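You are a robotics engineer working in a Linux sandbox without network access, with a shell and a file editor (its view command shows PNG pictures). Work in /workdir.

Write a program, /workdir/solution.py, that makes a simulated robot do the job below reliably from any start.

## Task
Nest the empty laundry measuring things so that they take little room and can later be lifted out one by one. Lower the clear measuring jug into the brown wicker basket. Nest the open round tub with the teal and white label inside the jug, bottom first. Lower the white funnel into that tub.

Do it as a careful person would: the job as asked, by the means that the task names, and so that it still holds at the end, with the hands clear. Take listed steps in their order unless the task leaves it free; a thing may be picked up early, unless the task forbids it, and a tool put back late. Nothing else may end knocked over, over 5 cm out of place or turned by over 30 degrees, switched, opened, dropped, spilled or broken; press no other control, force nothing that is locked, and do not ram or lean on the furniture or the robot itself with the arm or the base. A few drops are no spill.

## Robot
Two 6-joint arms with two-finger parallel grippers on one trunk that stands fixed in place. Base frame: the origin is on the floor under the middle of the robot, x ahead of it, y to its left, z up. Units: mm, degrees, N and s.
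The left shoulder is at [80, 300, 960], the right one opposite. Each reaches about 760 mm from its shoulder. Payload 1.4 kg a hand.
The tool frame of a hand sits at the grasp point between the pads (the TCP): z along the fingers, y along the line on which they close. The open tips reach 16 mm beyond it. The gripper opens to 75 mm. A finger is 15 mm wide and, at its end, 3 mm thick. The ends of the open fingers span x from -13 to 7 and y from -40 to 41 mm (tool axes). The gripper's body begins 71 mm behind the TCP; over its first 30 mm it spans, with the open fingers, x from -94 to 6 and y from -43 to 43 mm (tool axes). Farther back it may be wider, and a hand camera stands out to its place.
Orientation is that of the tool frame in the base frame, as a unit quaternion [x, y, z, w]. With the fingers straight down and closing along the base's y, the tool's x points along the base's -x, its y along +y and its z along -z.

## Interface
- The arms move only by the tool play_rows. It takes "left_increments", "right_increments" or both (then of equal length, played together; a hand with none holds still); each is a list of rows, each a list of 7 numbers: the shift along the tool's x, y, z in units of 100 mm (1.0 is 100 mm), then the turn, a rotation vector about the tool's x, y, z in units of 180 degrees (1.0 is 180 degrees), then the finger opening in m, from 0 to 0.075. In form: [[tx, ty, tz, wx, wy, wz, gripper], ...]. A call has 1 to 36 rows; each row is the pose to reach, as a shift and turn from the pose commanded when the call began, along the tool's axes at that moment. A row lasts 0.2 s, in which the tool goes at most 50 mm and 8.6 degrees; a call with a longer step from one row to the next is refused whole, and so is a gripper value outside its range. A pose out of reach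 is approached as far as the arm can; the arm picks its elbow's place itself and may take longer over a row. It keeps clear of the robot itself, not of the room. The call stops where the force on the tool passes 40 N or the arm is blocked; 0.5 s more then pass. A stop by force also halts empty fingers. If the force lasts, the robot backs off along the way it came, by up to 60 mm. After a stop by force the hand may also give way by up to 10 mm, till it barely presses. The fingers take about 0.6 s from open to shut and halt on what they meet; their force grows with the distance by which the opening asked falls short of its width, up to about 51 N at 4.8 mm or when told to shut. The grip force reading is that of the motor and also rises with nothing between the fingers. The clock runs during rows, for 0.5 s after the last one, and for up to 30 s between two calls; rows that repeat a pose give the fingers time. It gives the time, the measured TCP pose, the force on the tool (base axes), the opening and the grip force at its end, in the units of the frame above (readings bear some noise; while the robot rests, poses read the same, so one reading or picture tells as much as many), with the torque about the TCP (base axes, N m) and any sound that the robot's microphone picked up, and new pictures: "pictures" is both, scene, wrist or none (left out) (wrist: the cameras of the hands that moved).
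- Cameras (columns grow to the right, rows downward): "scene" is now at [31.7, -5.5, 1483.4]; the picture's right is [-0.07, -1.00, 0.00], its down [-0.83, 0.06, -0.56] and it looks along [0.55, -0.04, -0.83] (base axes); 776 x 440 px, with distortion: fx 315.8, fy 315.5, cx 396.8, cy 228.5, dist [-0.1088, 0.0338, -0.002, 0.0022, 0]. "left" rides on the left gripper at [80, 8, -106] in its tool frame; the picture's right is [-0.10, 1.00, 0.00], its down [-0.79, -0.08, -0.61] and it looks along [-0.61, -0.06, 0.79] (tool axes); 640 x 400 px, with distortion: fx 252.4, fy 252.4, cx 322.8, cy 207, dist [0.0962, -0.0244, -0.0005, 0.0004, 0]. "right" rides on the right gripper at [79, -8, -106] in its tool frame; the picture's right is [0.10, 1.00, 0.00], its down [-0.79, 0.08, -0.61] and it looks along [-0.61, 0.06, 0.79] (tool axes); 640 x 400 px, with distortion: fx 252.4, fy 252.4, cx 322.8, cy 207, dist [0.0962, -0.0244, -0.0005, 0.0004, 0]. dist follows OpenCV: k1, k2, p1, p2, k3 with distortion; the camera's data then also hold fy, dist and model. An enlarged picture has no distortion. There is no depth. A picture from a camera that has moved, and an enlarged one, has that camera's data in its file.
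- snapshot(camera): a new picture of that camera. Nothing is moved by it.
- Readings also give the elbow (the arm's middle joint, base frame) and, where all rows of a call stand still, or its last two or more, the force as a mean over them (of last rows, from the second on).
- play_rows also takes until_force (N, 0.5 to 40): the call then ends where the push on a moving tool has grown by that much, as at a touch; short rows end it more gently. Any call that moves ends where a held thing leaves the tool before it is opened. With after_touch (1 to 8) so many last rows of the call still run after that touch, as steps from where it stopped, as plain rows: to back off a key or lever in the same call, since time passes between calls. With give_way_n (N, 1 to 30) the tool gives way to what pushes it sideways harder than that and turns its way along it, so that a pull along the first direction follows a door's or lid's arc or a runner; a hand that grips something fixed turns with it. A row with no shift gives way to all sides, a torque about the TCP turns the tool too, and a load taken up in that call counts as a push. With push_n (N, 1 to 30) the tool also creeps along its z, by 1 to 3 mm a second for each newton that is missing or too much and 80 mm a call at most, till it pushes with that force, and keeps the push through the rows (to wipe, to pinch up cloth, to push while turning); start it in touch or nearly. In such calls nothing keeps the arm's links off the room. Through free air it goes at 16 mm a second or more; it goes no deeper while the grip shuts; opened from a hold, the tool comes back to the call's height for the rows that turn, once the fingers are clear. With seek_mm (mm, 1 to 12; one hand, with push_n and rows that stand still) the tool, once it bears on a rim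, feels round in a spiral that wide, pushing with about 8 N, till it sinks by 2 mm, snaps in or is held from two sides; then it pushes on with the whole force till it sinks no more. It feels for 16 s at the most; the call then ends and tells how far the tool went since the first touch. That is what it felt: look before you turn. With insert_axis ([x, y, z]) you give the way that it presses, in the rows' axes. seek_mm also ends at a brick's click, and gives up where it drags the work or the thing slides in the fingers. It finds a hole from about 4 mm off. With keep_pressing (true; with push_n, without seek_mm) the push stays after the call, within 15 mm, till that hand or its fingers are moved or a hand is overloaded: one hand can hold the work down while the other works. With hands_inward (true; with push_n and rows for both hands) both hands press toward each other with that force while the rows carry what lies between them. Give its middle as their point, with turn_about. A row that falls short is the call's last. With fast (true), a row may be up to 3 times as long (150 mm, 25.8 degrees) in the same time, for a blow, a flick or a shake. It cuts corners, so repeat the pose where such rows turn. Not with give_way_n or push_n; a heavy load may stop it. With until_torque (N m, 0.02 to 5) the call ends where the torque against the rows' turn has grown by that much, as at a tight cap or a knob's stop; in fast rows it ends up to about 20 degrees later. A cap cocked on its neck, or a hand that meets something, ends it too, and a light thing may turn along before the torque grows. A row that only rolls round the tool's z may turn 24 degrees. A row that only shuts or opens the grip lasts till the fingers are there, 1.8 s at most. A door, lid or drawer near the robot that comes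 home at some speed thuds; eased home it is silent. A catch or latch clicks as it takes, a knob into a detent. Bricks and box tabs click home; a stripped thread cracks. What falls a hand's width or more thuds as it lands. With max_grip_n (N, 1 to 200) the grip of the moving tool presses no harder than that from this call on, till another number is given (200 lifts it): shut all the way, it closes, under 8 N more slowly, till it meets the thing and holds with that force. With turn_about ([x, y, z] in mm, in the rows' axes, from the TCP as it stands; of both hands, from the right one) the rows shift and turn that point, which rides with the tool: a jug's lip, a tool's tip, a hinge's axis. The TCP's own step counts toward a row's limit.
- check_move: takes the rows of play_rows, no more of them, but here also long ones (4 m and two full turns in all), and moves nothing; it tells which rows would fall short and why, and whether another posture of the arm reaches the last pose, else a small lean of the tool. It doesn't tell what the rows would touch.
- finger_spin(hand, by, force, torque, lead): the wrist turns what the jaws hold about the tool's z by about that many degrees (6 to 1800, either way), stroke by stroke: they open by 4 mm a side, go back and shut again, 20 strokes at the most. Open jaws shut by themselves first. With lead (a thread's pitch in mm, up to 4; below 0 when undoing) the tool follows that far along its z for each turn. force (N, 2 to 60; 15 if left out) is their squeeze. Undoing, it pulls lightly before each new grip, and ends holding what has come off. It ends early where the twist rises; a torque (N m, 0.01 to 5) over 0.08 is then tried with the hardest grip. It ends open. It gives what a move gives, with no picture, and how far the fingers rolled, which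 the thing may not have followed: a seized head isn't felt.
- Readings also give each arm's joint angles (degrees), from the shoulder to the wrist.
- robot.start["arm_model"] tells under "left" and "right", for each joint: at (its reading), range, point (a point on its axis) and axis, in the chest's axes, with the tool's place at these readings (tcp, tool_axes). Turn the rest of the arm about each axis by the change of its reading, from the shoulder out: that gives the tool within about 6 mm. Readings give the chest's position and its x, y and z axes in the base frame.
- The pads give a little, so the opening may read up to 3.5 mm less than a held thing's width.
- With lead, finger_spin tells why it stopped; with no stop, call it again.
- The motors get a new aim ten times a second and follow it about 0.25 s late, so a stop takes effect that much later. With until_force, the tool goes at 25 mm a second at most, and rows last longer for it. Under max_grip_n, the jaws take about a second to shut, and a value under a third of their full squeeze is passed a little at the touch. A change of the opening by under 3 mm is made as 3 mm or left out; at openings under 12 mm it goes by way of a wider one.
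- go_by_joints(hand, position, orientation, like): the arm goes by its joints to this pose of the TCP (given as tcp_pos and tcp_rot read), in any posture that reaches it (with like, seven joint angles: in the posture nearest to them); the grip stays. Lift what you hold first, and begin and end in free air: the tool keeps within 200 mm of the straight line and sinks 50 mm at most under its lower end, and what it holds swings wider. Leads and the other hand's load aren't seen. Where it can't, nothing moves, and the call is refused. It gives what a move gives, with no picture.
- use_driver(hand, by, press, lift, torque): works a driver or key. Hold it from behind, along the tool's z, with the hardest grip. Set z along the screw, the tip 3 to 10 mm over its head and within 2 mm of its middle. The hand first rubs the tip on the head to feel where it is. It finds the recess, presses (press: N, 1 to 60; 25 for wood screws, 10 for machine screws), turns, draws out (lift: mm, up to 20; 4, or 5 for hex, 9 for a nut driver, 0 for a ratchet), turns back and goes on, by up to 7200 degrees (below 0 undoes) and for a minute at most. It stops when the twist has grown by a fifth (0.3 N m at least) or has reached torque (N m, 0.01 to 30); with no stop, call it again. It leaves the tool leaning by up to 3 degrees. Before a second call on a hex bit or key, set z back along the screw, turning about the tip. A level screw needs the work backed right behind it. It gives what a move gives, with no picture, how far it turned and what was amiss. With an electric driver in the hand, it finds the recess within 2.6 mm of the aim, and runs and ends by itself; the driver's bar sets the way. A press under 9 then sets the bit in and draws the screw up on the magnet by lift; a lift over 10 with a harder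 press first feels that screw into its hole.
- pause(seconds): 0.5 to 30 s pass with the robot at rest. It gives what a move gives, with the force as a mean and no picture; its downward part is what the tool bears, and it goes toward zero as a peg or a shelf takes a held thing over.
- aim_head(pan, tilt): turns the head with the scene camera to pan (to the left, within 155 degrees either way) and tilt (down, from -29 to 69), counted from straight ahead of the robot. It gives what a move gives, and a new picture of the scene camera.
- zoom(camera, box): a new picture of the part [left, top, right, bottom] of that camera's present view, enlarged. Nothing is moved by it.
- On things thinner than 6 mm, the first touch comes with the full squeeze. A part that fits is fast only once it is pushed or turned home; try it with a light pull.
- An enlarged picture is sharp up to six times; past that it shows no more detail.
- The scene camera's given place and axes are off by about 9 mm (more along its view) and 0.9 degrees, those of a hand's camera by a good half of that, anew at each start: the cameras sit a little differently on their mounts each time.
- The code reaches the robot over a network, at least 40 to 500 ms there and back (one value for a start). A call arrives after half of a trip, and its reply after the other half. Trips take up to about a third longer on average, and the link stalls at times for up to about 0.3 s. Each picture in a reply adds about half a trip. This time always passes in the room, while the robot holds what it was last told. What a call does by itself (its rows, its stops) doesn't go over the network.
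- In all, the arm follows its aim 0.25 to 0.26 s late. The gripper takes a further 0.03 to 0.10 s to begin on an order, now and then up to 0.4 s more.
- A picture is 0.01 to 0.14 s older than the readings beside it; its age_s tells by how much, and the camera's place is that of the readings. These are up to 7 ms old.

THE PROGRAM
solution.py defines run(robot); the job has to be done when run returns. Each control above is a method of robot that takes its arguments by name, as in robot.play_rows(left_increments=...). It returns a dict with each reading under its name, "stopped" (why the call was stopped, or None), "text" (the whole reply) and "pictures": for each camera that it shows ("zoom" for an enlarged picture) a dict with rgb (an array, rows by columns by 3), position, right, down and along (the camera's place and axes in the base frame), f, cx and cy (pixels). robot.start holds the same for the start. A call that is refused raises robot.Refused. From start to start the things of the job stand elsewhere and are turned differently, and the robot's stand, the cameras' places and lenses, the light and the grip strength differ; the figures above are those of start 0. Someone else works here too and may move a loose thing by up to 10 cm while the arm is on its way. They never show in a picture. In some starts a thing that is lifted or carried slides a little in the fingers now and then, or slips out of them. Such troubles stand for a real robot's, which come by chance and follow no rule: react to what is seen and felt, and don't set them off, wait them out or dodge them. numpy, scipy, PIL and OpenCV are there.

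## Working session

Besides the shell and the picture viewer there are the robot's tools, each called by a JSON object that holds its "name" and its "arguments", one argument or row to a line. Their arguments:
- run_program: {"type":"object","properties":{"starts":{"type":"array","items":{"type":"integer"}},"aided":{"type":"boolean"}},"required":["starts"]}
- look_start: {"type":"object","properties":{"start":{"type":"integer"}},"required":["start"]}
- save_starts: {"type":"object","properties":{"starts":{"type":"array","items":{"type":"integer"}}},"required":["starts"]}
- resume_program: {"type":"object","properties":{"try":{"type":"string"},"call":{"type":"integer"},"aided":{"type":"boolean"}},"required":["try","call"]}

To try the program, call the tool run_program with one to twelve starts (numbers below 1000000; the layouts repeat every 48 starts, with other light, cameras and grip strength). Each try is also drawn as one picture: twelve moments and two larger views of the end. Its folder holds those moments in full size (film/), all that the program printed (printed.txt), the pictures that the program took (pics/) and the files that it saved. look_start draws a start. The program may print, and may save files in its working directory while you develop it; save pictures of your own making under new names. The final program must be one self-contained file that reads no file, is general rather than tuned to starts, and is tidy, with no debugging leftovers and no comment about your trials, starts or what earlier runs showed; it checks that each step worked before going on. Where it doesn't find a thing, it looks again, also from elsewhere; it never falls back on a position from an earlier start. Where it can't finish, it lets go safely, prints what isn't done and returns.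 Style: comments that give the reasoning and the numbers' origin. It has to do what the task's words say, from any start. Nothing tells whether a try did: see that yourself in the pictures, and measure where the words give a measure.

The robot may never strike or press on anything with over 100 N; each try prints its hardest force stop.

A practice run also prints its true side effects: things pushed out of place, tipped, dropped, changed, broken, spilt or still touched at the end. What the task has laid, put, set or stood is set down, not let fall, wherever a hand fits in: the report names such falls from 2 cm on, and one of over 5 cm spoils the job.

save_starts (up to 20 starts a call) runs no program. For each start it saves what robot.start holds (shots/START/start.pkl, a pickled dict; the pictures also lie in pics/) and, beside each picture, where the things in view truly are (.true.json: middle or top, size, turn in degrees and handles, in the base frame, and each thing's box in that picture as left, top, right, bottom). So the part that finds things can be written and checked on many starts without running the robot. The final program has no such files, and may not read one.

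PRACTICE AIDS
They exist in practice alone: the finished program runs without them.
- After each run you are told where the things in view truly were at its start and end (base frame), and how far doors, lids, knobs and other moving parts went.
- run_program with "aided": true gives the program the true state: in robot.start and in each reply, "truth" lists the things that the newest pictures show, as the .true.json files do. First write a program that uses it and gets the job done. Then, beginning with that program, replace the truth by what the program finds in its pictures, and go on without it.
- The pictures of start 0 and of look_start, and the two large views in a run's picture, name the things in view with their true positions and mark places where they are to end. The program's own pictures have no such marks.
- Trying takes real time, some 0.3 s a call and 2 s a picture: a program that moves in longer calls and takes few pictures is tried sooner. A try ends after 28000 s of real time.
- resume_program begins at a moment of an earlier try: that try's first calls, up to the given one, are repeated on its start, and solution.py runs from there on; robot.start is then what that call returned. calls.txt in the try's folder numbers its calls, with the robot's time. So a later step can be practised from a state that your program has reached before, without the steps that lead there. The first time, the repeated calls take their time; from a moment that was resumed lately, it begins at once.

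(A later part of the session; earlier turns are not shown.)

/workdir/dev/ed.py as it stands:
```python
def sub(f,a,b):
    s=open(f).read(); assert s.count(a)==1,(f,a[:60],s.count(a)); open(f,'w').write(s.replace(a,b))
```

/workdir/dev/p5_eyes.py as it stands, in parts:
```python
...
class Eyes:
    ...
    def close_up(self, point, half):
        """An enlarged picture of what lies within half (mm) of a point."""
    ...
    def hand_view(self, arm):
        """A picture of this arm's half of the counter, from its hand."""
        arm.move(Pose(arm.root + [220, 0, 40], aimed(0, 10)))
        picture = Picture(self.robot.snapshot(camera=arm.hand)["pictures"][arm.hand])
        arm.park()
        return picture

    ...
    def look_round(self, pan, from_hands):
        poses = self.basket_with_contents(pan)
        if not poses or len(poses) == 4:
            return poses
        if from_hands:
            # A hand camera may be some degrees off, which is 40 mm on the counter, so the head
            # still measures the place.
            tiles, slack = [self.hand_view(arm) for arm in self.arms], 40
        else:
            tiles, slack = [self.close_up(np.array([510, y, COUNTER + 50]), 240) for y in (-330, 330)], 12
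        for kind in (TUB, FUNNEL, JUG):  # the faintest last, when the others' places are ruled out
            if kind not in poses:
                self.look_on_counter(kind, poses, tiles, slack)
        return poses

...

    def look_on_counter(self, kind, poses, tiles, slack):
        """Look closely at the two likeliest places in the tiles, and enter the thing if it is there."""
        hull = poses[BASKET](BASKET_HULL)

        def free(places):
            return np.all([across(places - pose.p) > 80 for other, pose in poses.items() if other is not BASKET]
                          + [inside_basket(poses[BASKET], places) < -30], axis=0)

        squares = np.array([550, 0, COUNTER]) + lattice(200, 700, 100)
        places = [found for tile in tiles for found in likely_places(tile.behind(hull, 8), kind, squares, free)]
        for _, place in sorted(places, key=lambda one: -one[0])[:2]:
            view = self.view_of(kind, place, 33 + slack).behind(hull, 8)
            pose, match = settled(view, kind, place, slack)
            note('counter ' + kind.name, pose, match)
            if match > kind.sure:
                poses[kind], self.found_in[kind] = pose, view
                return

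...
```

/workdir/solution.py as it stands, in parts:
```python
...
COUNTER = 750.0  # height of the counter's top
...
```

```bash
cd /workdir/dev; cat p0_head.py p3_arm.py p4_plan.py
```

```text
"""Nest the measuring jug in the wicker basket, the tub in the jug and the funnel in the tub.

The head camera is first calibrated against the counter's own pattern. The things are then
found by laying their outlines on the edges in its pictures. Each thing is moved by a plan
that is checked for reach and room beforehand, is looked at again before the fingers go down
on it and before it is lowered, and is lowered by feel. Units are mm, degrees and N.
"""
import copy

import cv2
import numpy as np
from scipy.optimize import least_squares
from scipy.spatial.transform import Rotation

COUNTER = 750.0  # height of the counter's top
HEAD = np.array([32.0, 0.0, 1483.0])  # about where the head camera is



# ---------------------------------------------------------------- the arms

ROOTS = {"left": np.array([60.0, 300.0, 960.0]), "right": np.array([60.0, -300.0, 960.0])}  # on the first joints
EMPTY_HANDED = 15, 0  # a leaning: by how many degrees at most, and about a point how far under the TCP


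def aimed(heading, pitch):
    """The tool's axes with the fingers closing level, square to the heading, and leaning
    toward it by pitch from straight down. Leaning is what gives these arms their reach."""
    return turn(times(heading, UP)) @ turn(times(-pitch, [0, 1, 0])) @ np.diag([-1.0, 1.0, -1.0])


def reach(root, tool):
    """How far a tool pose lies inside the arm's reach. The lengths are those of the arm model:
    the wrist's centre is fixed to the tool and lies in the arm's upright plane; from there it
    is 74 mm to the fifth joint, 252.3 to the elbow and 264 to the shoulder."""
    wrist = tool([-43.5, 0, -166.6]) - root
    fingers = tool.R[..., 2]
    way = (fingers * level(bearing(wrist))).sum(-1) + 1j * fingers[..., 2]
    span = across(wrist) - 20 + 1j * wrist[..., 2] - 74 * way / np.abs(way)
    cosine = (np.abs(span) ** 2 + 252.3 ** 2 - 264 ** 2) / (2 * 252.3 * np.abs(span))
    fifth = wrap(np.degrees(np.angle(span / way) - np.arccos(cosine.clip(-1, 1))) - 13.7)
    # The fifth joint ends at 88 degrees either way; a degree of it is about 4 mm at the tool.
    return np.minimum(516.3 - np.abs(span), 4 * (88 - np.abs(fifth)))


def raised(root, tool, z, leaning=EMPTY_HANDED):
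    """A tool pose moved straight up to a height. Reach shrinks with height, so where it must
    the hand leans farther outward; a degree gains it about 4 mm."""
    most, pivot = leaning
    high = tool.at_height(z)
    angle = ((np.minimum(reach(root, tool), 25) - reach(root, high)) / 4).clip(0, most)
    return high.turned(times(angle, level(bearing(tool.p - root) - 90)), high.p - pivot * UP).at_height(z)


def finger_points(opening):
    """The fingers' outer edges in the tool's frame. Each is a plate with a straight edge at
    x = 7 and a slanted one, and a rib that thickens from the 3 mm of its tip."""
    slanted = ((16, -8), (8, -14), (0, -20), (-10, -28), (-20, -37), (-30, -48), (-40, -60), (-55, -90))
    return np.array([(x, side * (opening / 2 + thick), z) for z, edge in slanted for side in (-1, 1)
                     for x, thick in ((7, 3 + 0.3 * (16 - z)), (edge, 3))])


# The hand's camera, its stalk and the gripper's body, as balls: x, y, z, radius.
BULK = np.array([(80, 0, -113, 20), (50, 0, -113, 12), (20, 0, -113, 12), (-44, 0, -120, 50)])


class Arm:
    """The joints are soft and sticky, so the tool rests some millimetres off its command.
    Every move is therefore counted from where the tool has been read to be."""

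    def __init__(self, robot, hand):
        self.robot, self.hand, self.root = robot, hand, ROOTS[hand]
        self.opening = 75
        self.read(robot.start)

    def read(self, reply):
        def reading(name):
            return np.array(reply[f"{self.hand}_{name}"], float)
        self.pose = Pose(reading("tcp_pos"), Rotation.from_quat(reading("tcp_rot")).as_matrix())
        self.elbow, self.gap, self.support = reading("elbow"), reading("opening"), reading("force")[2]
        self.stopped = reply["stopped"]

    @property
    def holds(self):
        """Shut on nothing, the fingers read under 1 mm; the thinnest wall reads as 3 mm."""
        return self.opening == 0 and self.gap > 1.5

    def play(self, rows):
        self.read(self.robot.play_rows(**{f"{self.hand}_increments": rows}))

    def move(self, target, opening=None):
        """Go straight to a pose, easing in and out, at up to 45 mm and 8 degrees a row, and at
        about half of that speed while something is held."""
        self.opening = self.opening if opening is None else opening
        step = self.pose.inverse() * target
        shift, twist = step.p, turn_vector(step.R)
        pace = 25 if self.holds else 45
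        count = min(int(1.5 * max(np.linalg.norm(shift) / pace, np.linalg.norm(twist) / 8)) + 2, 36)
        t = np.arange(1, count + 1) / count
        self.play([[*(part * shift / 100).tolist(), *(part * twist / 180).tolist(), self.opening / 1000]
                   for part in t * t * (3 - 2 * t)])

    def settle(self, target, opening=None, within=3.0):
        """Go to a pose and make up for what friction has kept back."""
        for _ in range(3):
            self.move(target, opening)
            if self.stopped or np.linalg.norm(target.p - self.pose.p) < within:
                break

    def set_fingers(self, opening):
        self.opening = opening
        self.play([[0, 0, 0, 0, 0, 0, opening / 1000]] * 2)

    def feel_down(self, target, overshoot=0, leaning=EMPTY_HANDED):
        """Sink to a pose, and overshoot below it, in steps of 8 mm. Stop where something bears
        the hand: the tool stalls and the force rises, by about 0.85 N for each millimetre that
        is kept back. Returns how far above the pose the tool has ended."""
        bottom, free, stalls = target.p[2] - overshoot, [], 0
        while self.pose.p[2] > bottom + 2 and not self.stopped:
            before = self.pose.p[2]
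            self.move(raised(self.root, target, max(before - 8, bottom - 1), leaning))
            if before - self.pose.p[2] > 3:
                free, stalls = free + [self.support], 0
                continue
            stalls += 1
            # Friction alone reads as up to 3 N on the way down.
            if self.support > (np.median(free) if free else 3) + 6 or stalls > 5:
                self.move(self.pose.shifted(7 * UP))  # takes the push off, and no more
                break
        return self.pose.p[2] - target.p[2]

    def hiding(self, picture):
        """The picture with this arm in the way: the fingers, the camera and its stalk, the
        gripper's body, the wrist and the forearm."""
        parts = [(finger_points(self.gap), 4), (BULK[:1, :3], 22), (BULK[:3, :3], 9),
                 (np.array([(x, y, -85) for x in (-85, -3) for y in (-35, 35)] + [(-44, 0, -240)]), 25)]
        for points, margin in parts:
            picture = picture.behind(self.pose(points), margin)
        return picture.behind(np.array([self.pose([-44, 0, -220]), self.elbow]), 55)

    def park(self):
        """Fold the arm out to its side, where it hides nothing from the head camera."""
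        heading = np.sign(self.root[1]) * 50
        self.move(Pose(self.root + 160 * level(heading), aimed(heading, 10)), 20)

    def withdraw(self):
        """Go straight up till the fingers clear every rim, and park."""
        self.settle(raised(self.root, self.pose, max(self.pose.p[2], 975)), within=8)
        self.park()


# ---------------------------------------------------------------- planning

def least(values):
    return values.min(-1, keepdims=True)


def bulk_room(tool, distance):
    return least(distance(tool(BULK[:, :3])) - BULK[:, 3])


def room(tool, opening, distance):
    """The least distance of the whole hand from something."""
    return np.minimum(least(distance(tool(finger_points(opening)))), bulk_room(tool, distance))


def from_things(basket, cups):
    """The distance of points from the counter, the basket's wall and upright round things,
    each given as (pose, radius, height)."""
    def distance(points):
        z = points[..., 2]
        wall = np.maximum(np.abs(inside_basket(basket, points)) - BASKET_WALL, z - COUNTER - BASKET.height)
        return np.min([z - COUNTER, wall] + [np.maximum(across(points - pose.p) - radius, z - pose.p[2] - height)
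                                             for pose, radius, height in cups], axis=0)
    return distance


def best_plan(weigh, *ranges):
    """Choose a plan's free numbers from their ranges. weigh gives a cost and a list of
    (margin, margin wanted). The ranges are sampled at random, then ever closer round the best
    samples. Returns the numbers, their cost and their least margin."""
    low, high = np.array(ranges, float).T
    chance = np.random.default_rng(0)
    samples = chance.uniform(low, high, (8000, len(low)))
    for spread in (0.1, 0.05, 0.02, 0.01, 0):
        cost, margins = weigh(*samples.T[..., None])
        for margin, wanted in margins:
            cost = cost + 10 * (1 - margin / wanted).clip(0) ** 2
        order = np.argsort(cost[:, 0])[:40]
        best = samples[order[0]], cost[order[0], 0], min(margin[order[0], 0] for margin, _ in margins)
        scatter = spread * (high - low) * chance.normal(size=(40, 40, len(low)))
        scatter[0] = 0
        samples = (samples[order] + scatter).reshape(-1, len(low)).clip(low, high)
    return best


def heading_of(tool):
    return bearing(tool.R[..., 1]) - 90


def in_sight(tool, point):
    """How far the gripper's body and the wrist keep off the head camera's line to a point."""
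    line = (point - HEAD) / np.linalg.norm(point - HEAD, axis=-1, keepdims=True)
    return least(np.linalg.norm(np.cross(tool([(-44, 0, -110), (-44, 0, -200)]) - HEAD, line), axis=-1) - 55)


class Move:
    """A plan for one arm to take a thing and to put it where it belongs. `grip_at` and `end_at`
    turn free numbers, from the ranges `grips` and `ends`, into a tool pose, a cost and margins.
    A swing is the angle from the arm's own bearing to the hand's heading. `held` is the thing's
    pose in the tool's frame. The margins wanted cover the hand's error of about 10 mm.

    The fingers come with `opening`, read within `gaps` when shut on the thing, and let go with
    `release`. While it is high up, the thing may be tipped about its foot by `leaning`, for the
    sake of reach. The hand feels down to `overshoot` under the planned end, and lets go only
    if the thing's foot is then within `allowance` of the height `rest` at which it will stay."""
    allowance = 47  # nothing is to fall by 50 mm, and heights are known to 3 mm

    def __init__(self, arm, poses):
        self.arm, self.root, self.thing = arm, arm.root, poses[self.kind]
        self.among(poses)
        numbers, self.cost, self.margin = best_plan(self.weighed, *self.grips, *self.ends)
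        self.grip, self.numbers = self.grip_at(*numbers[:3])[0], numbers[3:]
        self.lifted = self.over(self.grip)

    def among(self, poses):
        self.poses = poses
        self.others = from_things(poses[BASKET], [(pose, kind.radius + 3, kind.height) for kind, pose in poses.items()
                                                  if kind not in (BASKET, self.kind)])

    def weighed(self, *numbers):
        """A grip is only as good as the way of putting the thing down that it allows."""
        grip, cost, margins = self.grip_at(*numbers[:3])
        held = grip.inverse() * self.thing
        end_cost, end_margins = self.weighed_end(held, *numbers[3:])
        lifted = self.over(grip)
        cost = cost + end_cost + (numbers[0] / 60) ** 2 + ((lifted.tilt - grip.tilt) / 25) ** 2
        return cost, margins + end_margins + [
            (reach(self.root, grip), 25), (reach(self.root, lifted), 20), (room(grip, self.opening, self.others), 12)]

    def weighed_end(self, held, *numbers):
        end, cost, margins = self.end_at(held, *numbers)
        beside = self.beside(end)
        hidden = (self.kind.radius - in_sight(beside, (beside * held)([0, 0, self.kind.height / 2]))).clip(0)
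        cost = cost + (numbers[0] / 60) ** 2 + (hidden / 25) ** 2 + ((beside.tilt - end.tilt) / 25) ** 2
        return cost, margins + [
            (reach(self.root, end), 25), (reach(self.root, self.over(end)), 20), (reach(self.root, beside), 20)]

    def end(self, held):
        """The tool's pose at which to let go. The plan is changed only if it has lost its room,
        and then as little as will do."""
        def weigh(*numbers):
            cost, margins = self.weighed_end(held, *numbers)
            return cost + sum(((new - old) / 20) ** 2 for new, old in zip(numbers, self.numbers)), margins

        if min(margin.min() for margin, _ in weigh(*self.numbers[:, None, None])[1]) < min(self.margin, 0) - 2:
            self.numbers, _, margin = best_plan(weigh, *self.ends)
            if margin < -10:
                raise Setback(f"the {self.kind.name} can't be brought into the {self.into.name} as it is held")
        return self.end_at(held, *self.numbers)[0]

    def over(self, tool):
        """This pose at the height at which the thing passes 10 mm over the highest rim, even
        if it has slid to the fingertips."""
        return raised(self.root, tool, self.highest_rim + 10 + self.kind.height + 16, self.leaning)

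    def beside(self, end):
        """Where the head camera sees both the held thing and the place that it is to go."""
        return self.over(end).shifted([0, np.sign(self.root[1]) * 90, 0])

    def standing(self, held, spot, swing):
        """The held thing upright at spot, turned so as to give the hand this swing."""
        return Pose.upright(spot, bearing(spot - self.root) + swing - heading_of(held.inverse()))


class CupMove(Move):
    """The jug and the tub are too wide for the gripper, so they are pinched by the wall."""
    grips = (-60, 60), (-1, 1), (15, 60)  # swing, left or right, pitch
    opening = 44  # leaves 20 mm on either side of the wall
    gaps = 1.5, 14  # the wall is 3 mm thick, and curves by up to 10 mm across the flat fingers

    def pinch(self, swing, side, pitch):
        """The fingers close along a radius and can only lean along the rim, so they take it
        on the left or the right, `depth` along the fingers under the rim. The hand is rolled
        by the wall's `slope`, which leaves the cup hanging upright."""
        heading = bearing(self.thing.p - self.root) + swing
        side = np.where(side < 0, -1, 1)
        rim = self.thing.p + times(side * (self.kind.radius - 2), level(heading + 90)) + self.kind.height * UP
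        # The deeper the pinch, the farther the cup can slide before it is lost. The flat fingers
        # then cross the rim in a chord of 50 mm, whose middle falls back as they lean.
        point = rim - times(self.depth * np.cos(np.radians(pitch)), UP) + times((pitch - 27) / 2, level(heading))
        return Pose(point, turn(times(-side * self.slope, level(heading))) @ aimed(heading, pitch))


class JugMove(CupMove):
    kind, into = JUG, BASKET
    depth, slope = 35, 4.0
    leaning = 12, 115
    release, overshoot = CupMove.opening, 15  # it is lowered till it stands
    rest = COUNTER + BASKET_FLOOR
    allowance = JUG.slide + 10  # it stands even if it has slid unseen; the basket's rim is 120 mm higher
    highest_rim = COUNTER + BASKET.height
    ends = (-50, 50), (-100, 100), (-45, 45)  # swing, place along and across the basket

    def grip_at(self, swing, side, pitch):
        tool = self.pinch(swing, side, pitch)
        # The handle takes up the first 35 degrees of the rim either way, fingers included,
        # and the spout the last 52. A degree is a millimetre there.
        angle = np.abs(wrap(heading_of(tool) + np.copysign(90, side) - self.thing.yaw))
        return tool, ((pitch - 28) / 25) ** 2, [(angle - 35, 20), (128 - angle, 15)]

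    def end_at(self, held, swing, along, aside):
        basket = self.poses[BASKET]
        spot = basket(np.stack([along, aside, 0 * along + BASKET_FLOOR], -1))
        jug = self.standing(held, spot, swing)
        tool = jug * held.inverse()
        footprint = np.r_[JUG.radius * level(np.arange(0, 360, 30.0)), [(102, -12, 0), (102, 12, 0)]]
        free = least(inside_basket(basket, jug(footprint))) - BASKET_WALL
        # Both arms have to work here later, and do so best within 500 mm of their roots.
        far = sum(((across(spot - root) - 500).clip(0) / 50) ** 2 for root in ROOTS.values())
        return tool, far + (along / 120) ** 2, [(free, 25), (room(tool, self.opening, self.others), 12)]


class TubMove(CupMove):
    kind, into = TUB, JUG
    # There is no room for a finger between the nested walls, so the tub goes the last 30 mm by
    # itself, guided by the jug. A deeper pinch would make that more.
    depth, slope = 28, 2.7
    release, overshoot = 12, 0
    rest = JugMove.rest + JUG_FOOT
    leaning = 0, 0  # it must go in straight
    highest_rim = JugMove.rest + JUG.height
    ends = ((-50, 50),)  # swing

    def grip_at(self, swing, side, pitch):
        return self.pinch(swing, side, pitch), ((pitch - 28) / 25) ** 2, []

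    def end_at(self, held, swing):
        jug = self.poses[JUG]
        tub = self.standing(held, jug.p + JUG_FOOT * UP, swing)
        tool = tub * held.inverse()
        # The gap round the tub is 5 mm. Setting the tub 3 mm off centre makes room for the outer
        # finger, which thickens so fast that the TCP can go no more than 6 mm under the jug's rim.
        tool = tool.shifted(3 * level(bearing(tub.p - tool.p)))
        tool = tool.at_height(np.maximum(tool.p[..., 2], jug.p[2] + JUG.height - 6))
        return tool, 0, [(room(tool, 12, from_things(self.poses[BASKET], [])), 12)]


class FunnelMove(Move):
    """The funnel stands on its mouth and is taken by the spout. With its tab it is 91 mm long,
    and the tub narrows from 100 to 88 mm: level, it would wedge half way down. It goes in
    tipped by 22 degrees toward the tab, which shortens it to 85 mm, and ends loose on the floor."""
    kind, into = FUNNEL, TUB
    opening, gaps = 60, (10, 21)  # the spout is 12 to 17 mm thick
    release, overshoot = 26, 10  # wider, the fingers would bear on the tub's rim
    leaning = 15, 75
    rest = TubMove.rest + 2 + 20  # the tub's floor, and how far the tipped tab hangs under the mouth's middle
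    highest_rim = TubMove.highest_rim
    grips = (-70, 70), (-1, 1), (12, 64)  # swing, unused, pitch
    ends = (-60, 60), (-15, 15), (0, 42)  # swing, tip across the tab, height over the tub's floor

    def grip_at(self, swing, _, pitch):
        heading = bearing(self.thing.p - self.root) + swing
        # The pads are wider behind the TCP, so the spout is taken 3 mm behind it.
        point = self.thing.p + 3 * level(heading) + 75 * UP
        return Pose(point, aimed(heading, pitch)), ((pitch - 35) / 40) ** 2, []

    def end_at(self, held, swing, aside, height):
        tub, jug = self.poses[TUB], self.poses[JUG]
        tip = turn(np.stack([aside, 0 * aside + 22, 0 * aside], -1))
        # Set back by 7 mm, mouth and tab together are centred in the tub.
        upright = self.standing(held, tub.at_height(self.rest + height).p, swing)
        tool = upright * Pose([-7, 0, 0], tip) * held.inverse()
        # A point of the fingers is free if it is within a rim or above it.
        fingers = tool(finger_points(18))
        mouths = [(least(np.maximum(kind.radius - 2 - across(offset), offset[..., 2] - kind.height)), 3)
                  for offset, kind in ((fingers - tub.p, TUB), (fingers - jug.p, JUG))]
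        return tool, (height / 15) ** 2 + (aside / 15) ** 2, mouths + [(bulk_room(tool, self.others), 10)]
```

```bash
cd /workdir/dev; cat p2_things.py p2b_calib.py p2c_find.py; cat t29.py
```

```text
# ---------------------------------------------------------------- the things
# Their shapes were measured in enlarged pictures. A circle is given as (radius, height).

def cone(eye, low, high, spacing=4.0):
    """The silhouette of an opaque cone's sides and of its low end."""
    ends = (0, 360) if eye[2] < low[1] else facing(eye, low, high)
    return np.concatenate([flanks(eye, low, high, spacing), arc(*low, *ends, spacing)])


def jug_body(eye):
    return np.concatenate([cone(eye, (49.5, 4), (59, 144)), arc(59, 144, -150, 150)])


def jug_marks(eye):
    """The edges of the strap handle and the spout's lip; the jug is clear, so all of it shows."""
    a = np.linspace(-45, 45, 30)
    lip = times(59 + 13 * np.exp(-(a / 20) ** 2), level(180 + a)) + 144 * UP
    strap = ((60, 131), (86, 131), (94, 127), (99, 118), (99, 48))
    return np.concatenate([strokes(lip, 3)] + [strokes([(r, y, z) for r, z in strap], 3) for y in (-10, 10)])


def tub_body(eye):
    low, high = (46.5, 3), (51.5, 124)
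    near = facing(eye, low, high)
    stripe = arc(51, 109, *near)  # the lower edge of the teal line
    return np.concatenate([cone(eye, low, high), stripe, arc(*high, *((0, 360) if eye[2] > 124 else near))])


def funnel_body(eye):
    mouth, lip, neck, tip = (37.5, 0), (37.5, 6), (8, 51), (6, 85)
    (left, right), (far_left, far_right) = facing(eye, mouth, lip), facing(eye, lip, neck)
    parts = [arc(*mouth, left, right, 3), arc(*lip, far_left, left, 3), arc(*lip, right, far_right, 3),
             flanks(eye, neck, tip, 2)]
    if far_right - far_left < 359:  # from steeply above, the cone has no flanks
        parts.append(flanks(eye, lip, neck, 3))
    if eye[2] > 85:
        parts.append(arc(4.5, 85, spacing=2))
    return np.concatenate(parts)


def funnel_spout(eye):
    return np.concatenate([flanks(eye, (7.2, 66), (6, 85), 2), arc(4.5, 85, spacing=1.5)])


def funnel_marks(eye):
    """The tab's edge, as far as the cone leaves it in sight."""
    half = np.array([(37, 11, 2), (47, 11, 2), (51, 9, 2), (52.5, 5, 2)])
    edge = strokes(np.r_[half * [1, -1, 1], half[::-1]], 2)
    way = eye - edge[:, 0]
    sight = edge[:, :1] + times(np.arange(4, 70, 4.0), (way / np.linalg.norm(way, axis=1, keepdims=True))[:, None])
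    hidden = across(sight) < np.interp(sight[..., 2], [0, 6.5, 51, 85], [37, 37, 8, 6], left=0, right=0)
    return edge[~hidden.any(1)]


class Kind:
    """A round thing. Its body looks the same however it is turned; its marks show the turn.
    `sure` is the least match that counts as finding it, and is low for what shows faintly.
    `slide` is how far it can slide in the fingers and still be held."""

    def __init__(self, name, radius, height, sure, slide=0, body=None, marks=None):
        self.name, self.radius, self.height, self.sure = name, radius, height, sure
        self.slide, self.body, self.marks = slide, body, marks

    def outline(self, eye):
        return np.concatenate([self.body(eye), self.marks(eye)]) if self.marks else self.body(eye)

    def hull(self):
        return np.concatenate([arc(self.radius, z, spacing=20)[:, 0] for z in (0, self.height)])


JUG = Kind("jug", 59.5, 145, 0.35, 45, jug_body, jug_marks)
TUB = Kind("tub", 52, 125, 0.5, 45, tub_body)
FUNNEL = Kind("funnel", 45, 85, 0.55, 9, funnel_body, funnel_marks)
JUG_FOOT = 4  # the thickness of its floor

# The basket is 360 x 250 mm at its rope rim and tapers to 310 x 200 mm inside. Its wall is
# taken as 14 mm to either side of a rounded rectangle.
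BASKET = Kind("basket", 220, 130, 0.5)
BASKET_HALF, BASKET_CORNER, BASKET_WALL, BASKET_FLOOR = np.array([169, 114]), 30, 14, 7
BASKET_ROPE = strokes([np.sign(level(a // 90 * 90 + 45)) * [140, 85, 0] + 33 * level(a) + 121 * UP
                       for a in np.arange(0, 361, 10.0) + 5], 10)
BASKET_HULL = np.r_[BASKET_ROPE[:, 0], BASKET_ROPE[:, 0] * [0.9, 0.88, 0]]


def inside_basket(basket, points):
    """How far points lie inside the middle of the basket's wall, seen from above."""
    beyond = np.abs(basket.inverse()(points)[..., :2]) - BASKET_HALF + BASKET_CORNER
    return BASKET_CORNER - across(beyond.clip(0)) - beyond.max(-1).clip(None, 0)


# ---------------------------------------------------------------- the head camera's mount

def mount_error(pictures):
    """How the head camera truly sits on its mount, from pictures at several turns of the head.
    Laid flat on the counter, all of them must show its pattern in the same places."""
    pixel = 3.0
    corner = np.array([450.0, -800.0, COUNTER + 2])  # the 2 mm allow for the cloths on it

    def on_counter(cells):
        return corner + pixel * np.concatenate([cells, 0 * cells[..., :1]], -1)

    def flat(picture):
        at = picture.project(on_counter(np.stack(np.meshgrid(np.arange(350), np.arange(434)), -1))).astype(np.float32)
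        grey = cv2.remap(picture.layers[0], at[..., 0], at[..., 1], cv2.INTER_CUBIC)
        detail = cv2.GaussianBlur(grey, (0, 0), 1) - cv2.GaussianBlur(grey, (0, 0), 8)
        return np.clip(128 + 300 * detail, 0, 255).astype(np.uint8), picture.holds(at).astype(np.uint8)

    *others, main = pictures
    view, shown = flat(main)
    marks = cv2.goodFeaturesToTrack(view, 400, 0.03, 9, mask=shown, blockSize=7)
    pairs = []
    for picture in others:
        other = flat(picture)[0]
        there, found, _ = cv2.calcOpticalFlowPyrLK(view, other, marks, None, maxLevel=2)
        back = cv2.calcOpticalFlowPyrLK(other, view, there, None, maxLevel=2)[0]
        shown = picture.holds(picture.project(on_counter(there)))
        sure = (found & shown & (np.linalg.norm(back - marks, axis=2) < 0.3))[:, 0] > 0
        pairs.append((on_counter(marks[sure, 0]), picture, on_counter(there[sure, 0])))

    def corrected(points, picture, error):
        true = picture.remounted(error)
        rays = (points - picture.eye) @ picture.axes.T @ true.axes
        return (true.eye + rays * (corner[2] - true.eye[2]) / rays[:, 2:])[:, :2]

    def misfit(error):
        # The last terms hold the error near its stated size, about 9 mm and 0.9 degrees.
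        return np.concatenate([(corrected(here, main, error) - corrected(there, picture, error)).ravel()
                               for here, picture, there in pairs] + [error / [10, 10, 15, 1.2, 1.2, 1.2]])

    # Marks on things that stand above the counter don't fit, and are given little weight.
    rough = least_squares(misfit, np.zeros(6), loss="soft_l1", f_scale=0.5).x
    return least_squares(misfit, rough, loss="cauchy", f_scale=0.7).x


# ---------------------------------------------------------------- finding things in a picture

def lattice(half_x, half_y, step):
    xs, ys = (np.arange(-(half // step), half // step + 1) * step for half in (half_x, half_y))
    return np.stack(np.meshgrid(xs, ys, [0.0]), -1).reshape(-1, 3)


def likely_places(picture, kind, squares, allowed):
    """(match, pose) of an upright thing's body: the best in each 100 mm square of a region."""
    found = []
    for square in squares:
        shifts = lattice(50, 50, 4)
        places = square + shifts
        shifts = shifts[allowed(places) & picture.holds(picture.project(places + 0.8 * kind.height * UP))]
        if len(shifts):
            pose = Pose.upright(square, bearing(square))
            scores = sweep(picture, kind.body, pose, shifts, 1.6)
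            found.append((scores.max(), pose.shifted(shifts[scores.argmax()])))
    return sorted(found, key=lambda one: -one[0])


def turned_to_fit(picture, kind, pose):
    """The pose, turned about its own axis so that the handle or tab lies where it shows."""
    if not kind.marks:
        return pose
    poses = [pose * Pose.upright(np.zeros(3), angle) for angle in np.arange(0, 360, 3.0)]

    def evidence(candidate):
        along, shown = alignment(picture, kind.marks, candidate, 0.8)
        # Marks that should show and don't count against a turn; hidden ones say nothing.
        return ((along - 0.15) * shown).sum()

    return max(poses, key=evidence)


def settled(picture, kind, pose, slack):
    """The pose and match of a thing that stands within slack (mm) of this pose."""
    shifts = lattice(slack, slack, 2)
    pose = pose.shifted(shifts[sweep(picture, kind.body, pose, shifts, 1.2).argmax()])
    pose = turned_to_fit(picture, kind, fit(picture, kind.body, pose, pose.p, [10, 10, 0, 0, 0, 0], reach=3)[0])
    return fit(picture, kind.outline, pose, pose.p, [10, 10, 0, 0, 0, 5], reach=2)


def contrast(picture, image, ends, shifts, inner, outer):
    """How much brighter an image is inside a contour than outside, at many shifts. The strokes
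    run anticlockwise as seen, and the image is read so many mm to their right."""
    points = ends.mean(1)
    right = np.cross(ends[:, 1] - ends[:, 0], picture.eye - points)
    right /= np.linalg.norm(right, axis=1, keepdims=True)
    inner, outer = (picture.project(points + distance * right + shifts[:, None]) for distance in (inner, outer))
    shown = picture.holds(inner) & picture.holds(outer)
    steps = (picture.sample(image, inner) - picture.sample(image, outer)).clip(-1, 1)
    return (steps * shown).sum(1) / np.maximum(shown.sum(1), 0.6 * shown.shape[1])


def basket_in(picture, middle, half_x, half_y):
    """The basket's pose and match. Along the far side and both ends, its rim must be wicker
    coloured and what lies just beyond must not."""
    wicker = np.clip((picture.brown - 0.16) / 0.24, 0, 1)
    best = Pose.upright(middle, 0), 0
    for step, shifts, angles in ((12, lattice(half_x, half_y, 12), np.arange(0, 180, 6.0)),
                                 (4, lattice(16, 16, 4), np.arange(-6, 7, 1.5)),
                                 (1.5, lattice(5, 5, 1), np.arange(-1.5, 2, 0.5))):
        soft = cv2.GaussianBlur(wicker, (0, 0), 0.5 * step * picture.scale(middle))
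        start, best = best[0], (None, -2)
        for angle in angles:
            pose = Pose.upright(start.p, start.yaw + angle)
            rope = pose(BASKET_ROPE)
            skyline = np.abs(wrap(bearing(rope[:, 1] - rope[:, 0]) - bearing(rope[:, 0] - picture.eye) + 90)) > 68
            scores = contrast(picture, soft, rope[skyline], shifts, 5.5 - step, 8.5 + step)  # the rope's radius is 7 mm
            if scores.max() > best[1]:
                best = pose.shifted(shifts[scores.argmax()]), scores.max()
    return best


def into_basket(picture, basket):
    """The picture without what the basket's near wall hides."""
    rope = basket(BASKET_ROPE[:, 0] * [0.96, 0.94, 1])
    return picture.within(picture.area(np.r_[rope, rope + 200 * level(bearing(basket.p - picture.eye))], 0))


def haze(picture, basket):
    """The picture as it shows the clear jug in the basket. Wicker, lit or shaded, has a fixed
    share of blue to red; the jug adds grey, and so blue beyond that share."""
    floor = picture.project(basket(lattice(140, 90, 3) + BASKET_FLOOR * UP))
    red, _, blue = picture.sample(picture.rgb, floor[picture.holds(floor)]).T + 1
    share = np.percentile(blue / red, 30)
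    grey = ((picture.rgb[..., 2] - share * picture.rgb[..., 0]) / np.median(red)).astype(np.float32)
    # Opening takes out the bright gaps of the weave, and leaves the jug's silhouette.
    size = int(6 * picture.scale(basket.p)) | 1
    solid = cv2.morphologyEx(cv2.GaussianBlur(grey, (0, 0), 1), cv2.MORPH_OPEN, np.ones((size, size)))
    return picture.showing([grey.clip(None, 0.33), 1.5 * solid.clip(None, 0.33)], 0.08)


def without_weave(picture, basket):
    """The picture as it shows white things in the basket: wicker is dark in blue, and opening
    takes out the bright gaps of the weave."""
    size = int(6 * picture.scale(basket.p)) | 1
    blue = cv2.morphologyEx(cv2.GaussianBlur(picture.rgb[..., 2], (0, 0), 0.7), cv2.MORPH_OPEN, np.ones((size, size)))
    return picture.showing([np.log(blue + 60)], 0.02)


def jug_in_basket(picture, basket):
    """The pose and match of the jug, from a picture of its haze."""
    wicker = picture.within(picture.area(basket(BASKET_ROPE[:, 0]), 0))
    low, high = (48, 3), (59, 144)
    place = basket.p + BASKET_FLOOR * UP
    for step, shifts in ((8, lattice(112, 56, 6) @ basket.R.T), (4, lattice(12, 12, 2)), (2.5, lattice(4, 4, 1))):
        left, right = facing(picture.eye - place, low, high)
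        sides = flanks(picture.eye - place, low, high)
        half = len(sides) // 2
        # Its thick foot is hazier than the rest, and so shows all round.
        contour = np.concatenate([arc(*high, right, left + 360), sides[:half, ::-1], arc(*low), sides[half:]])
        soft = cv2.GaussianBlur(picture.layers[1] / 0.175, (0, 0), 0.5 * step * picture.scale(place))
        scores = contrast(wicker, soft, contour + place, shifts, -step, step)
        place = place + shifts[scores.argmax()]
    return settled(picture, JUG, Pose.upright(place, 0), 6)[0], scores.max()


def standing_in(picture, kind, basket):
    """The pose and match of the likeliest upright thing of this kind in the basket."""
    squares = basket.p + (BASKET_FLOOR + JUG_FOOT * (kind is TUB)) * UP + lattice(100, 100, 100)
    found = likely_places(picture, kind, squares, lambda places: inside_basket(basket, places) > 40)
    return settled(picture, kind, found[0][1], 8) if found else (basket, 0)


def is_white_inside(picture, tub):
    """The jug has nearly the tub's outline, but the wicker's brown shows through it."""
    mouth = picture.project(tub(lattice(28, 28, 4) + TUB.height * UP))
    return np.median(picture.sample(picture.brown, mouth)) < 0.08


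def in_hand(picture, kind, expected, tool):
    """The pose and match of a held thing. The hand is up to 15 mm off its readings, and the
    thing may have slid and swung between the pads. Its size in the picture tells its height."""
    shifts, tries = lattice(21, 21, 3), []
    for slide in range(0, kind.slide + 1, 15):
        for angle in range(-24, 25, 6):
            pose = expected.shifted(-slide * UP).turned(angle * tool.R[:, 1], tool.p)
            scores = sweep(picture, kind.body, pose, shifts, 1.6)
            tries.append((scores.max() - 0.01 * abs(angle), pose, shifts[scores.argmax()]))
    _, prior, shift = max(tries, key=lambda one: one[0])
    spread = [10, 10, kind.slide / 3, 2, 2, 3]
    return fit(picture, kind.outline, prior, tool.p, spread, prior.shifted(shift), reach=3)


def still_there(before, now, kind, pose):
    """What share of the edges by which a thing was found in one picture shows in a later one."""
    (then, seen), (still, shown) = (alignment(picture, kind.outline, pose, 1.2) for picture in (before, now))
    weight = then.clip(0) * seen * shown
    # The 2 keeps a thing that is all but hidden from counting as gone.
    return (weight @ still + 2) / (weight @ then + 2)


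def spout_in(picture, tub):
    """The best match of the funnel's spout in the tub's mouth, which is all that shows of the
    funnel there. It rests on its tab, and so leans by about 19 degrees to any side."""
    mouth = picture.within(picture.area(tub(arc(TUB.radius - 3, TUB.height)[:, 0]), 0))
    leaning = Pose([-7, 0, 19], turn([0, 19, 0]))
    return max(sweep(mouth, funnel_spout, tub * Pose.upright(np.zeros(3), yaw) * leaning, lattice(14, 14, 1), 0.7).max()
               for yaw in range(0, 360, 20))
from vt import *
n=0
for r in ('033_start147','020_start96','020_start147'):
  seen=set()
  for f in G(r+'/*_snapshot.pkl'):
    d=pickle.load(open(f,'rb')); cam=list(d['rep']['pictures'])[0]
    if cam=='scene' or cam in seen: continue
    seen.add(cam); d,p=ld(f); B=truepose(d,BASKET); p=p.behind(B(BASKET_HULL),8)
    for k in ((TUB,) if cam=='left' else (FUNNEL,)):
        T=truepose(d,k); L=likely_places(p,k,np.array([550,0,COUNTER])+lattice(200,700,100),lambda q: inside_basket(B,q)<-30)
        print(r,cam,k.name,T.p.round(),[(round(m,2),round(across(q.p-T.p))) for m,q in L[:3]])
```

```bash
cd /workdir/dev; sed -i 's/L\[:3\]/L[:6]/' t29.py; python3 t29.py; cat mk.sh mkf.sh; cat p1_vision.py
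```

```text
020_start96 left tub [513. 313. 750.] [(np.float64(0.51), 208), (np.float64(0.45), 187), (np.float64(0.45), 11), (np.float64(0.44), 15), (np.float64(0.36), 604), (np.float64(0.34), 550)]
020_start96 right funnel [ 578. -557.  750.] [(np.float64(0.35), 194), (np.float64(0.34), 149), (np.float64(0.24), 599), (np.float64(0.24), 301), (np.float64(0.24), 182), (np.float64(0.23), 309)]
020_start147 left tub [ 85. 707.   0.] [(np.float64(0.47), 833), (np.float64(0.33), 894), (np.float64(0.33), 888), (np.float64(0.32), 970), (np.float64(0.31), 951), (np.float64(0.27), 1083)]
020_start147 right funnel [ 481. -386.  750.] [(np.float64(0.41), 450), (np.float64(0.39), 25), (np.float64(0.33), 17), (np.float64(0.3), 251), (np.float64(0.28), 254), (np.float64(0.27), 69)]
cd /workdir/dev; cat p0_head.py p1_vision.py p2_things.py p2b_calib.py p2c_find.py p3_arm.py p4_plan.py p5_eyes.py p6_job.py hook.py > ../solution.py; python3 -c "import ast;ast.parse(open('../solution.py').read())"
cd /workdir/dev; cat p0_head.py p1_vision.py p2_things.py p2b_calib.py p2c_find.py p3_arm.py p4_plan.py p5_eyes.py p6_job.py | grep -v '^ *note(' > ../solution.py; python3 -c "import ast;ast.parse(open('../solution.py').read())"; python3 -m pyflakes ../solution.py 2>/dev/null

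# ---------------------------------------------------------------- geometry
# These helpers also take whole arrays of angles and poses, so that thousands of plans can
# be weighed at once.

UP = np.array([0.0, 0.0, 1.0])


def level(degrees):
    """The level unit vector at this bearing."""
    a = np.radians(degrees)
    return np.stack([np.cos(a), np.sin(a), np.zeros_like(a)], -1)


def bearing(v):
    return np.degrees(np.arctan2(v[..., 1], v[..., 0]))


def across(v):
    """The level length of a vector."""
    return np.hypot(v[..., 0], v[..., 1])


def times(amount, vector):
    return np.asarray(amount, float)[..., None] * vector


def wrap(degrees):
    return (degrees + 180) % 360 - 180


def turn(vector):
    """The rotation matrix of a rotation vector in degrees."""
    v = np.asarray(vector, float)
    return Rotation.from_rotvec(v.reshape(-1, 3), degrees=True).as_matrix().reshape(v.shape + (3,))


def turn_vector(matrix):
    return Rotation.from_matrix(matrix).as_rotvec(degrees=True)


def rotated(matrix, points):
    return np.einsum("...ij,...j->...i", matrix, points)


class Pose:
    """A place and a turn. A thing's own frame has its origin in the middle of its foot, z up
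    its axis and x toward its handle or tab (the basket's along its length)."""

    def __init__(self, p, R):
        self.p, self.R = np.array(p, float), np.array(R, float)

    @staticmethod
    def upright(p, yaw):
        return Pose(p, turn(times(yaw, UP)))

    def __call__(self, points):
        return rotated(self.R, points) + self.p

    def __mul__(self, other):
        return Pose(self(other.p), self.R @ other.R)

    def inverse(self):
        back = self.R.swapaxes(-1, -2)
        return Pose(-rotated(back, self.p), back)

    def shifted(self, shift):
        return Pose(self.p + shift, self.R)

    def at_height(self, z):
        return self.shifted(times(z - self.p[..., 2], UP))

    def turned(self, vector, about):
        R = turn(vector)
        return Pose(about + rotated(R, self.p - about), R @ self.R)

    @property
    def tilt(self):
        return np.degrees(np.arccos(np.clip(self.R[..., 2, 2], -1, 1)))

    @property
    def yaw(self):
        return bearing(self.R[..., 0])


# ---------------------------------------------------------------- pictures

class Picture:
    """A camera's picture, with the camera's geometry and the picture's edges."""

    def __init__(self, data, white=None):
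        self.eye = np.array(data["position"], float)
        self.axes = np.array([data["right"], data["down"], data["along"]], float)
        self.focal = np.array([data["f"], data.get("fy", data["f"])])
        self.centre = np.array([data["cx"], data["cy"]])
        self.dist = data.get("dist", np.zeros(5))
        # The room is mostly pale tiles and walls, so the median of a wide picture tells the
        # camera's colour cast and brightness. A close-up is given that of its wide picture.
        self.white = np.median(data["rgb"], axis=(0, 1)) + 1 if white is None else white
        self.rgb = (data["rgb"] * (110 / self.white)).astype(np.float32)
        self.height, self.width = self.rgb.shape[:2]
        # Logarithms make contrast independent of the light; the two colour differences
        # ignore shadows and carry the jug's faint green.
        r, g, b = np.log(self.rgb + 8).transpose(2, 0, 1)
        self.layers = [(r + g + b) / 3, r - g, g - b]
        self.brown = r - b  # about 0.5 for wicker, and under 0.15 for tiles, cloth and plastic
        self.faint, self.fields = 0.001, {}
        self.clear = np.zeros((self.height, self.width), np.uint8)  # where nothing is known to be in the way
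        self.clear[2:-2, 2:-2] = 1

    def remounted(self, error):
        """This picture with its camera shifted and turned along and round the camera's own axes."""
        other = copy.copy(self)
        other.eye, other.axes = self.eye + error[:3] @ self.axes, turn(error[3:]) @ self.axes
        return other

    def showing(self, layers, faint):
        """This picture with other layers to take its edges from, in which steps of less than
        faint count as grain."""
        other = copy.copy(self)
        other.layers, other.faint, other.fields = layers, faint, {}
        return other

    def project(self, points):
        v = (points - self.eye) @ self.axes.T
        depth = np.maximum(v[..., 2], 1.0)
        x, y = v[..., 0] / depth, v[..., 1] / depth
        k1, k2, p1, p2 = self.dist[:4]
        rr = np.minimum(x * x + y * y, 3.0)  # the lens model folds back far outside the picture
        gain = 1 + k1 * rr + k2 * rr * rr
        bent = [x * gain + 2 * p1 * x * y + p2 * (rr + 2 * x * x),
                y * gain + 2 * p2 * x * y + p1 * (rr + 2 * y * y)]
        return np.stack(bent, -1) * self.focal + self.centre

    def scale(self, point):
        """Pixels to a millimetre at this point."""
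        return self.focal[0] / max((point - self.eye) @ self.axes[2], 1.0)

    def holds(self, pixels):
        return self.sample(self.clear, pixels) > 0

    def area(self, points, margin):
        """The convex area that these points cover in the picture, widened by margin in mm."""
        ring = margin * level(np.arange(0, 360, 30.0)) @ self.axes
        corners = self.project((points[:, None] + ring).reshape(-1, 3)).clip(-5000, 5000)
        return cv2.fillConvexPoly(np.zeros_like(self.clear), cv2.convexHull(corners.astype(np.int32)), 1)

    def within(self, area):
        """This picture with only that area counted as in sight."""
        other = copy.copy(self)
        other.clear = self.clear & area
        return other

    def behind(self, points, margin):
        """This picture with something convex in the way."""
        return self.within(1 - self.area(points, margin))

    def sample(self, image, pixels):
        at = np.rint(pixels).astype(int)
        return image[at[..., 1].clip(0, self.height - 1), at[..., 0].clip(0, self.width - 1)]

    def edges(self, blur):
        """Each pixel's edge normal as a complex number of twice its angle, so that steps and
        lines of either sign count alike. Its size nears 1 once the contrast is well over
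        the grain: the faint jug then weighs as much as a tile joint."""
        blur = 2 ** (np.round(2 * np.log2(max(blur, 1.0))) / 2)
        if blur not in self.fields:
            doubled, energy = 0, 0
            for layer in self.layers:
                soft = cv2.GaussianBlur(layer, (0, 0), blur)
                slope = cv2.Sobel(soft, -1, 1, 0) + 1j * cv2.Sobel(soft, -1, 0, 1)
                slope /= np.percentile(np.abs(slope[::3, ::3]), 20) + 0.4 * self.faint / blur
                doubled, energy = doubled + slope ** 2, energy + np.abs(slope) ** 2
            # A second blur fills the middle of a thin line, where the slope is nil.
            real, imaginary, energy = (cv2.GaussianBlur(part, (0, 0), 0.8 * blur)
                                       for part in (doubled.real, doubled.imag, energy))
            self.fields[blur] = (real + 1j * imaginary) / (energy + 60), np.sqrt(energy)
        return self.fields[blur]


# ---------------------------------------------------------------- outlines
# An outline is an array of short strokes [stroke, end, xyz] in the thing's own frame, as
# seen from an eye given in that frame.

def strokes(path, spacing=4.0):
    path = np.asarray(path, float)
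    run = np.r_[0, np.cumsum(np.linalg.norm(np.diff(path, axis=0), axis=1))]
    at = np.linspace(0, run[-1], max(2, int(run[-1] / spacing) + 1))
    points = np.stack([np.interp(at, run, path[:, k]) for k in range(3)], -1)
    return np.stack([points[:-1], points[1:]], 1)


def arc(radius, z, start=0.0, end=360.0, spacing=4.0):
    return strokes(radius * level(np.linspace(start, end, 90)) + z * UP, spacing)


def facing(eye, low, high):
    """The bearings between which a cone through two (radius, z) circles faces the eye."""
    slope = (high[0] - low[0]) / (high[1] - low[1])
    cosine = (low[0] + slope * (eye[2] - low[1])) / max(np.hypot(*eye[:2]), 1e-6)
    half = np.degrees(np.arccos(np.clip(cosine, -1, 1)))
    return bearing(eye) - half, bearing(eye) + half


def flanks(eye, low, high, spacing=4.0):
    """The two straight sides of such a cone's silhouette."""
    return np.concatenate([strokes([r * level(a) + z * UP for r, z in (low, high)], spacing)
                           for a in facing(eye, low, high)])


def alignment(picture, outline, pose, blur, shifts=0):
    """How well an edge runs along each stroke, and whether the stroke is in sight. The
    picture is blurred by so many mm, which is about how far an edge may lie off."""
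    field = picture.edges(blur * picture.scale(pose.p))[0]
    ends = picture.project(pose(outline(pose.inverse()(picture.eye))) + shifts)
    middle, way = ends.mean(-2), (ends[..., 1, :] - ends[..., 0, :]) @ [1, 1j]
    return -(picture.sample(field, middle) * np.conj(way / (np.abs(way) + 1e-9)) ** 2).real, picture.holds(middle)


def sweep(picture, outline, pose, shifts, blur):
    """The match of an outline at many shifts that are too small to change its look: 0 by
    chance, 1 at best. An outline that is mostly hidden can't match well."""
    along, shown = alignment(picture, outline, pose, blur, shifts[:, None, None])
    return (along * shown).sum(-1) / np.maximum(shown.sum(-1), 0.6 * shown.shape[-1])


def fit(picture, outline, prior, about, spread, start=None, reach=4.0):
    """Pull an outline onto the picture's edges. spread is how far the prior may be off:
    x, y, z in mm, then turns round these axes through the point `about`, in degrees.
    Returns the pose and its match."""
    spread = np.maximum(np.array(spread, float), 1e-3)
    start = start or prior
    pivot = prior.inverse()(about)
    x = np.r_[start(pivot) - about, Rotation.from_matrix(start.R @ prior.R.T).as_rotvec(degrees=True)]

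    def posed(x):
        return prior.turned(x[3:], about).shifted(x[:3])

    scale = picture.scale(about)
    taps = np.linspace(-2.5, 2.5, 21)
    for width in np.geomspace(reach * scale, max(0.6 * scale, 1.0), 12):
        field, strength = picture.edges(min(width / 2.5, 0.8 * scale))
        own = outline(posed(x).inverse()(picture.eye))
        ends = picture.project(posed(x)(own))
        middle, way = ends.mean(1), (ends[:, 1] - ends[:, 0]) @ [1, 1j]
        way /= np.abs(way) + 1e-9
        normal = np.stack([-way.imag, way.real], -1)
        # Each stroke looks to both sides for edges that run its way, and is drawn to their
        # mean; one that finds none, being hidden or faint, pulls only weakly.
        beside = middle[:, None] + (taps * width)[:, None] * normal[:, None]
        along = -(picture.sample(field, beside) * np.conj(way[:, None]) ** 2).real
        crest = picture.sample(strength, beside)
        vote = along.clip(0) ** 4 * crest / (crest.max(1, keepdims=True) + 1e-9) * np.exp(-taps ** 2 / 2)
        total = vote.sum(1)
        offset = vote @ (taps * width) / (total + 1e-9)
        weight = total / (total + 1.0) * picture.holds(middle) / width ** 2
        slopes = np.stack([((picture.project(posed(x + step)(own.mean(1))) - picture.project(posed(x)(own.mean(1))))
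                            * normal).sum(-1) * 10 for step in 0.1 * np.eye(6)], -1)
        weight *= 0.5  # neighbouring strokes err together
        x = x + np.linalg.solve((slopes.T * weight) @ slopes + np.diag(spread ** -2),
                                (slopes.T * weight) @ offset * 1.3 - x / spread ** 2)
    return posed(x), sweep(picture, outline, posed(x), np.zeros((1, 3)), 0.7)[0]
```

```bash
cd /workdir/dev; python3 - <<'E'
from ed import sub
sub('p5_eyes.py','''            # A hand camera may be some degrees off, which is 40 mm on the counter, so the head
            # still measures the place.
            tiles, slack = [self.hand_view(arm) for arm in self.arms], 40
        else:
            tiles, slack = [self.close_up(np.array([510, y, COUNTER + 50]), 240) for y in (-330, 330)], 12
''','''            # A hand camera is coarse and may be some degrees off, which is 40 mm on the counter,
            # so it only suggests places, and the head tests and measures them.
            tiles, slack, count = [self.hand_view(arm) for arm in self.arms], 40, 5
        else:
            tiles, slack, count = [self.close_up(np.array([510, y, COUNTER + 50]), 240) for y in (-330, 330)], 12, 2
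''')
sub('p5_eyes.py','self.look_on_counter(kind, poses, tiles, slack)','self.look_on_counter(kind, poses, tiles, slack, count)')
sub('p5_eyes.py','''    def look_on_counter(self, kind, poses, tiles, slack):
        """Look closely at the two likeliest places in the tiles, and enter the thing if it is there."""''','''    def look_on_counter(self, kind, poses, tiles, slack, count):
        """Look closely at so many of the likeliest places in the tiles, and enter the thing if it is there."""''')
sub('p5_eyes.py','key=lambda one: -one[0])[:2]:','key=lambda one: -one[0])[:count]:')
E
sh mk.sh; awk 'length>120' ../solution.py | head
```

```text
        note('down ' + move.kind.name, arm.pose * held, arm.pose.p[2] - end.p[2], *move.numbers, (arm.pose * held).p[2] - move.rest, fresh=1)
    print(SPY.t,self.hand[0],len(rows),self.pose.p.round(1),'Fz',self.support,'gap',self.gap,self.stopped,file=MOVES,flush=True)
            dy=wrap(pose.yaw-t['yaw']); row['dyaw']=round(float(0 if k is TUB else wrap(2*dy)/2 if k is BASKET else dy)); row['tilt']=[round(float(pose.tilt)),t['tilt']]; row['foot']=t['foot_top_z'][0]
```

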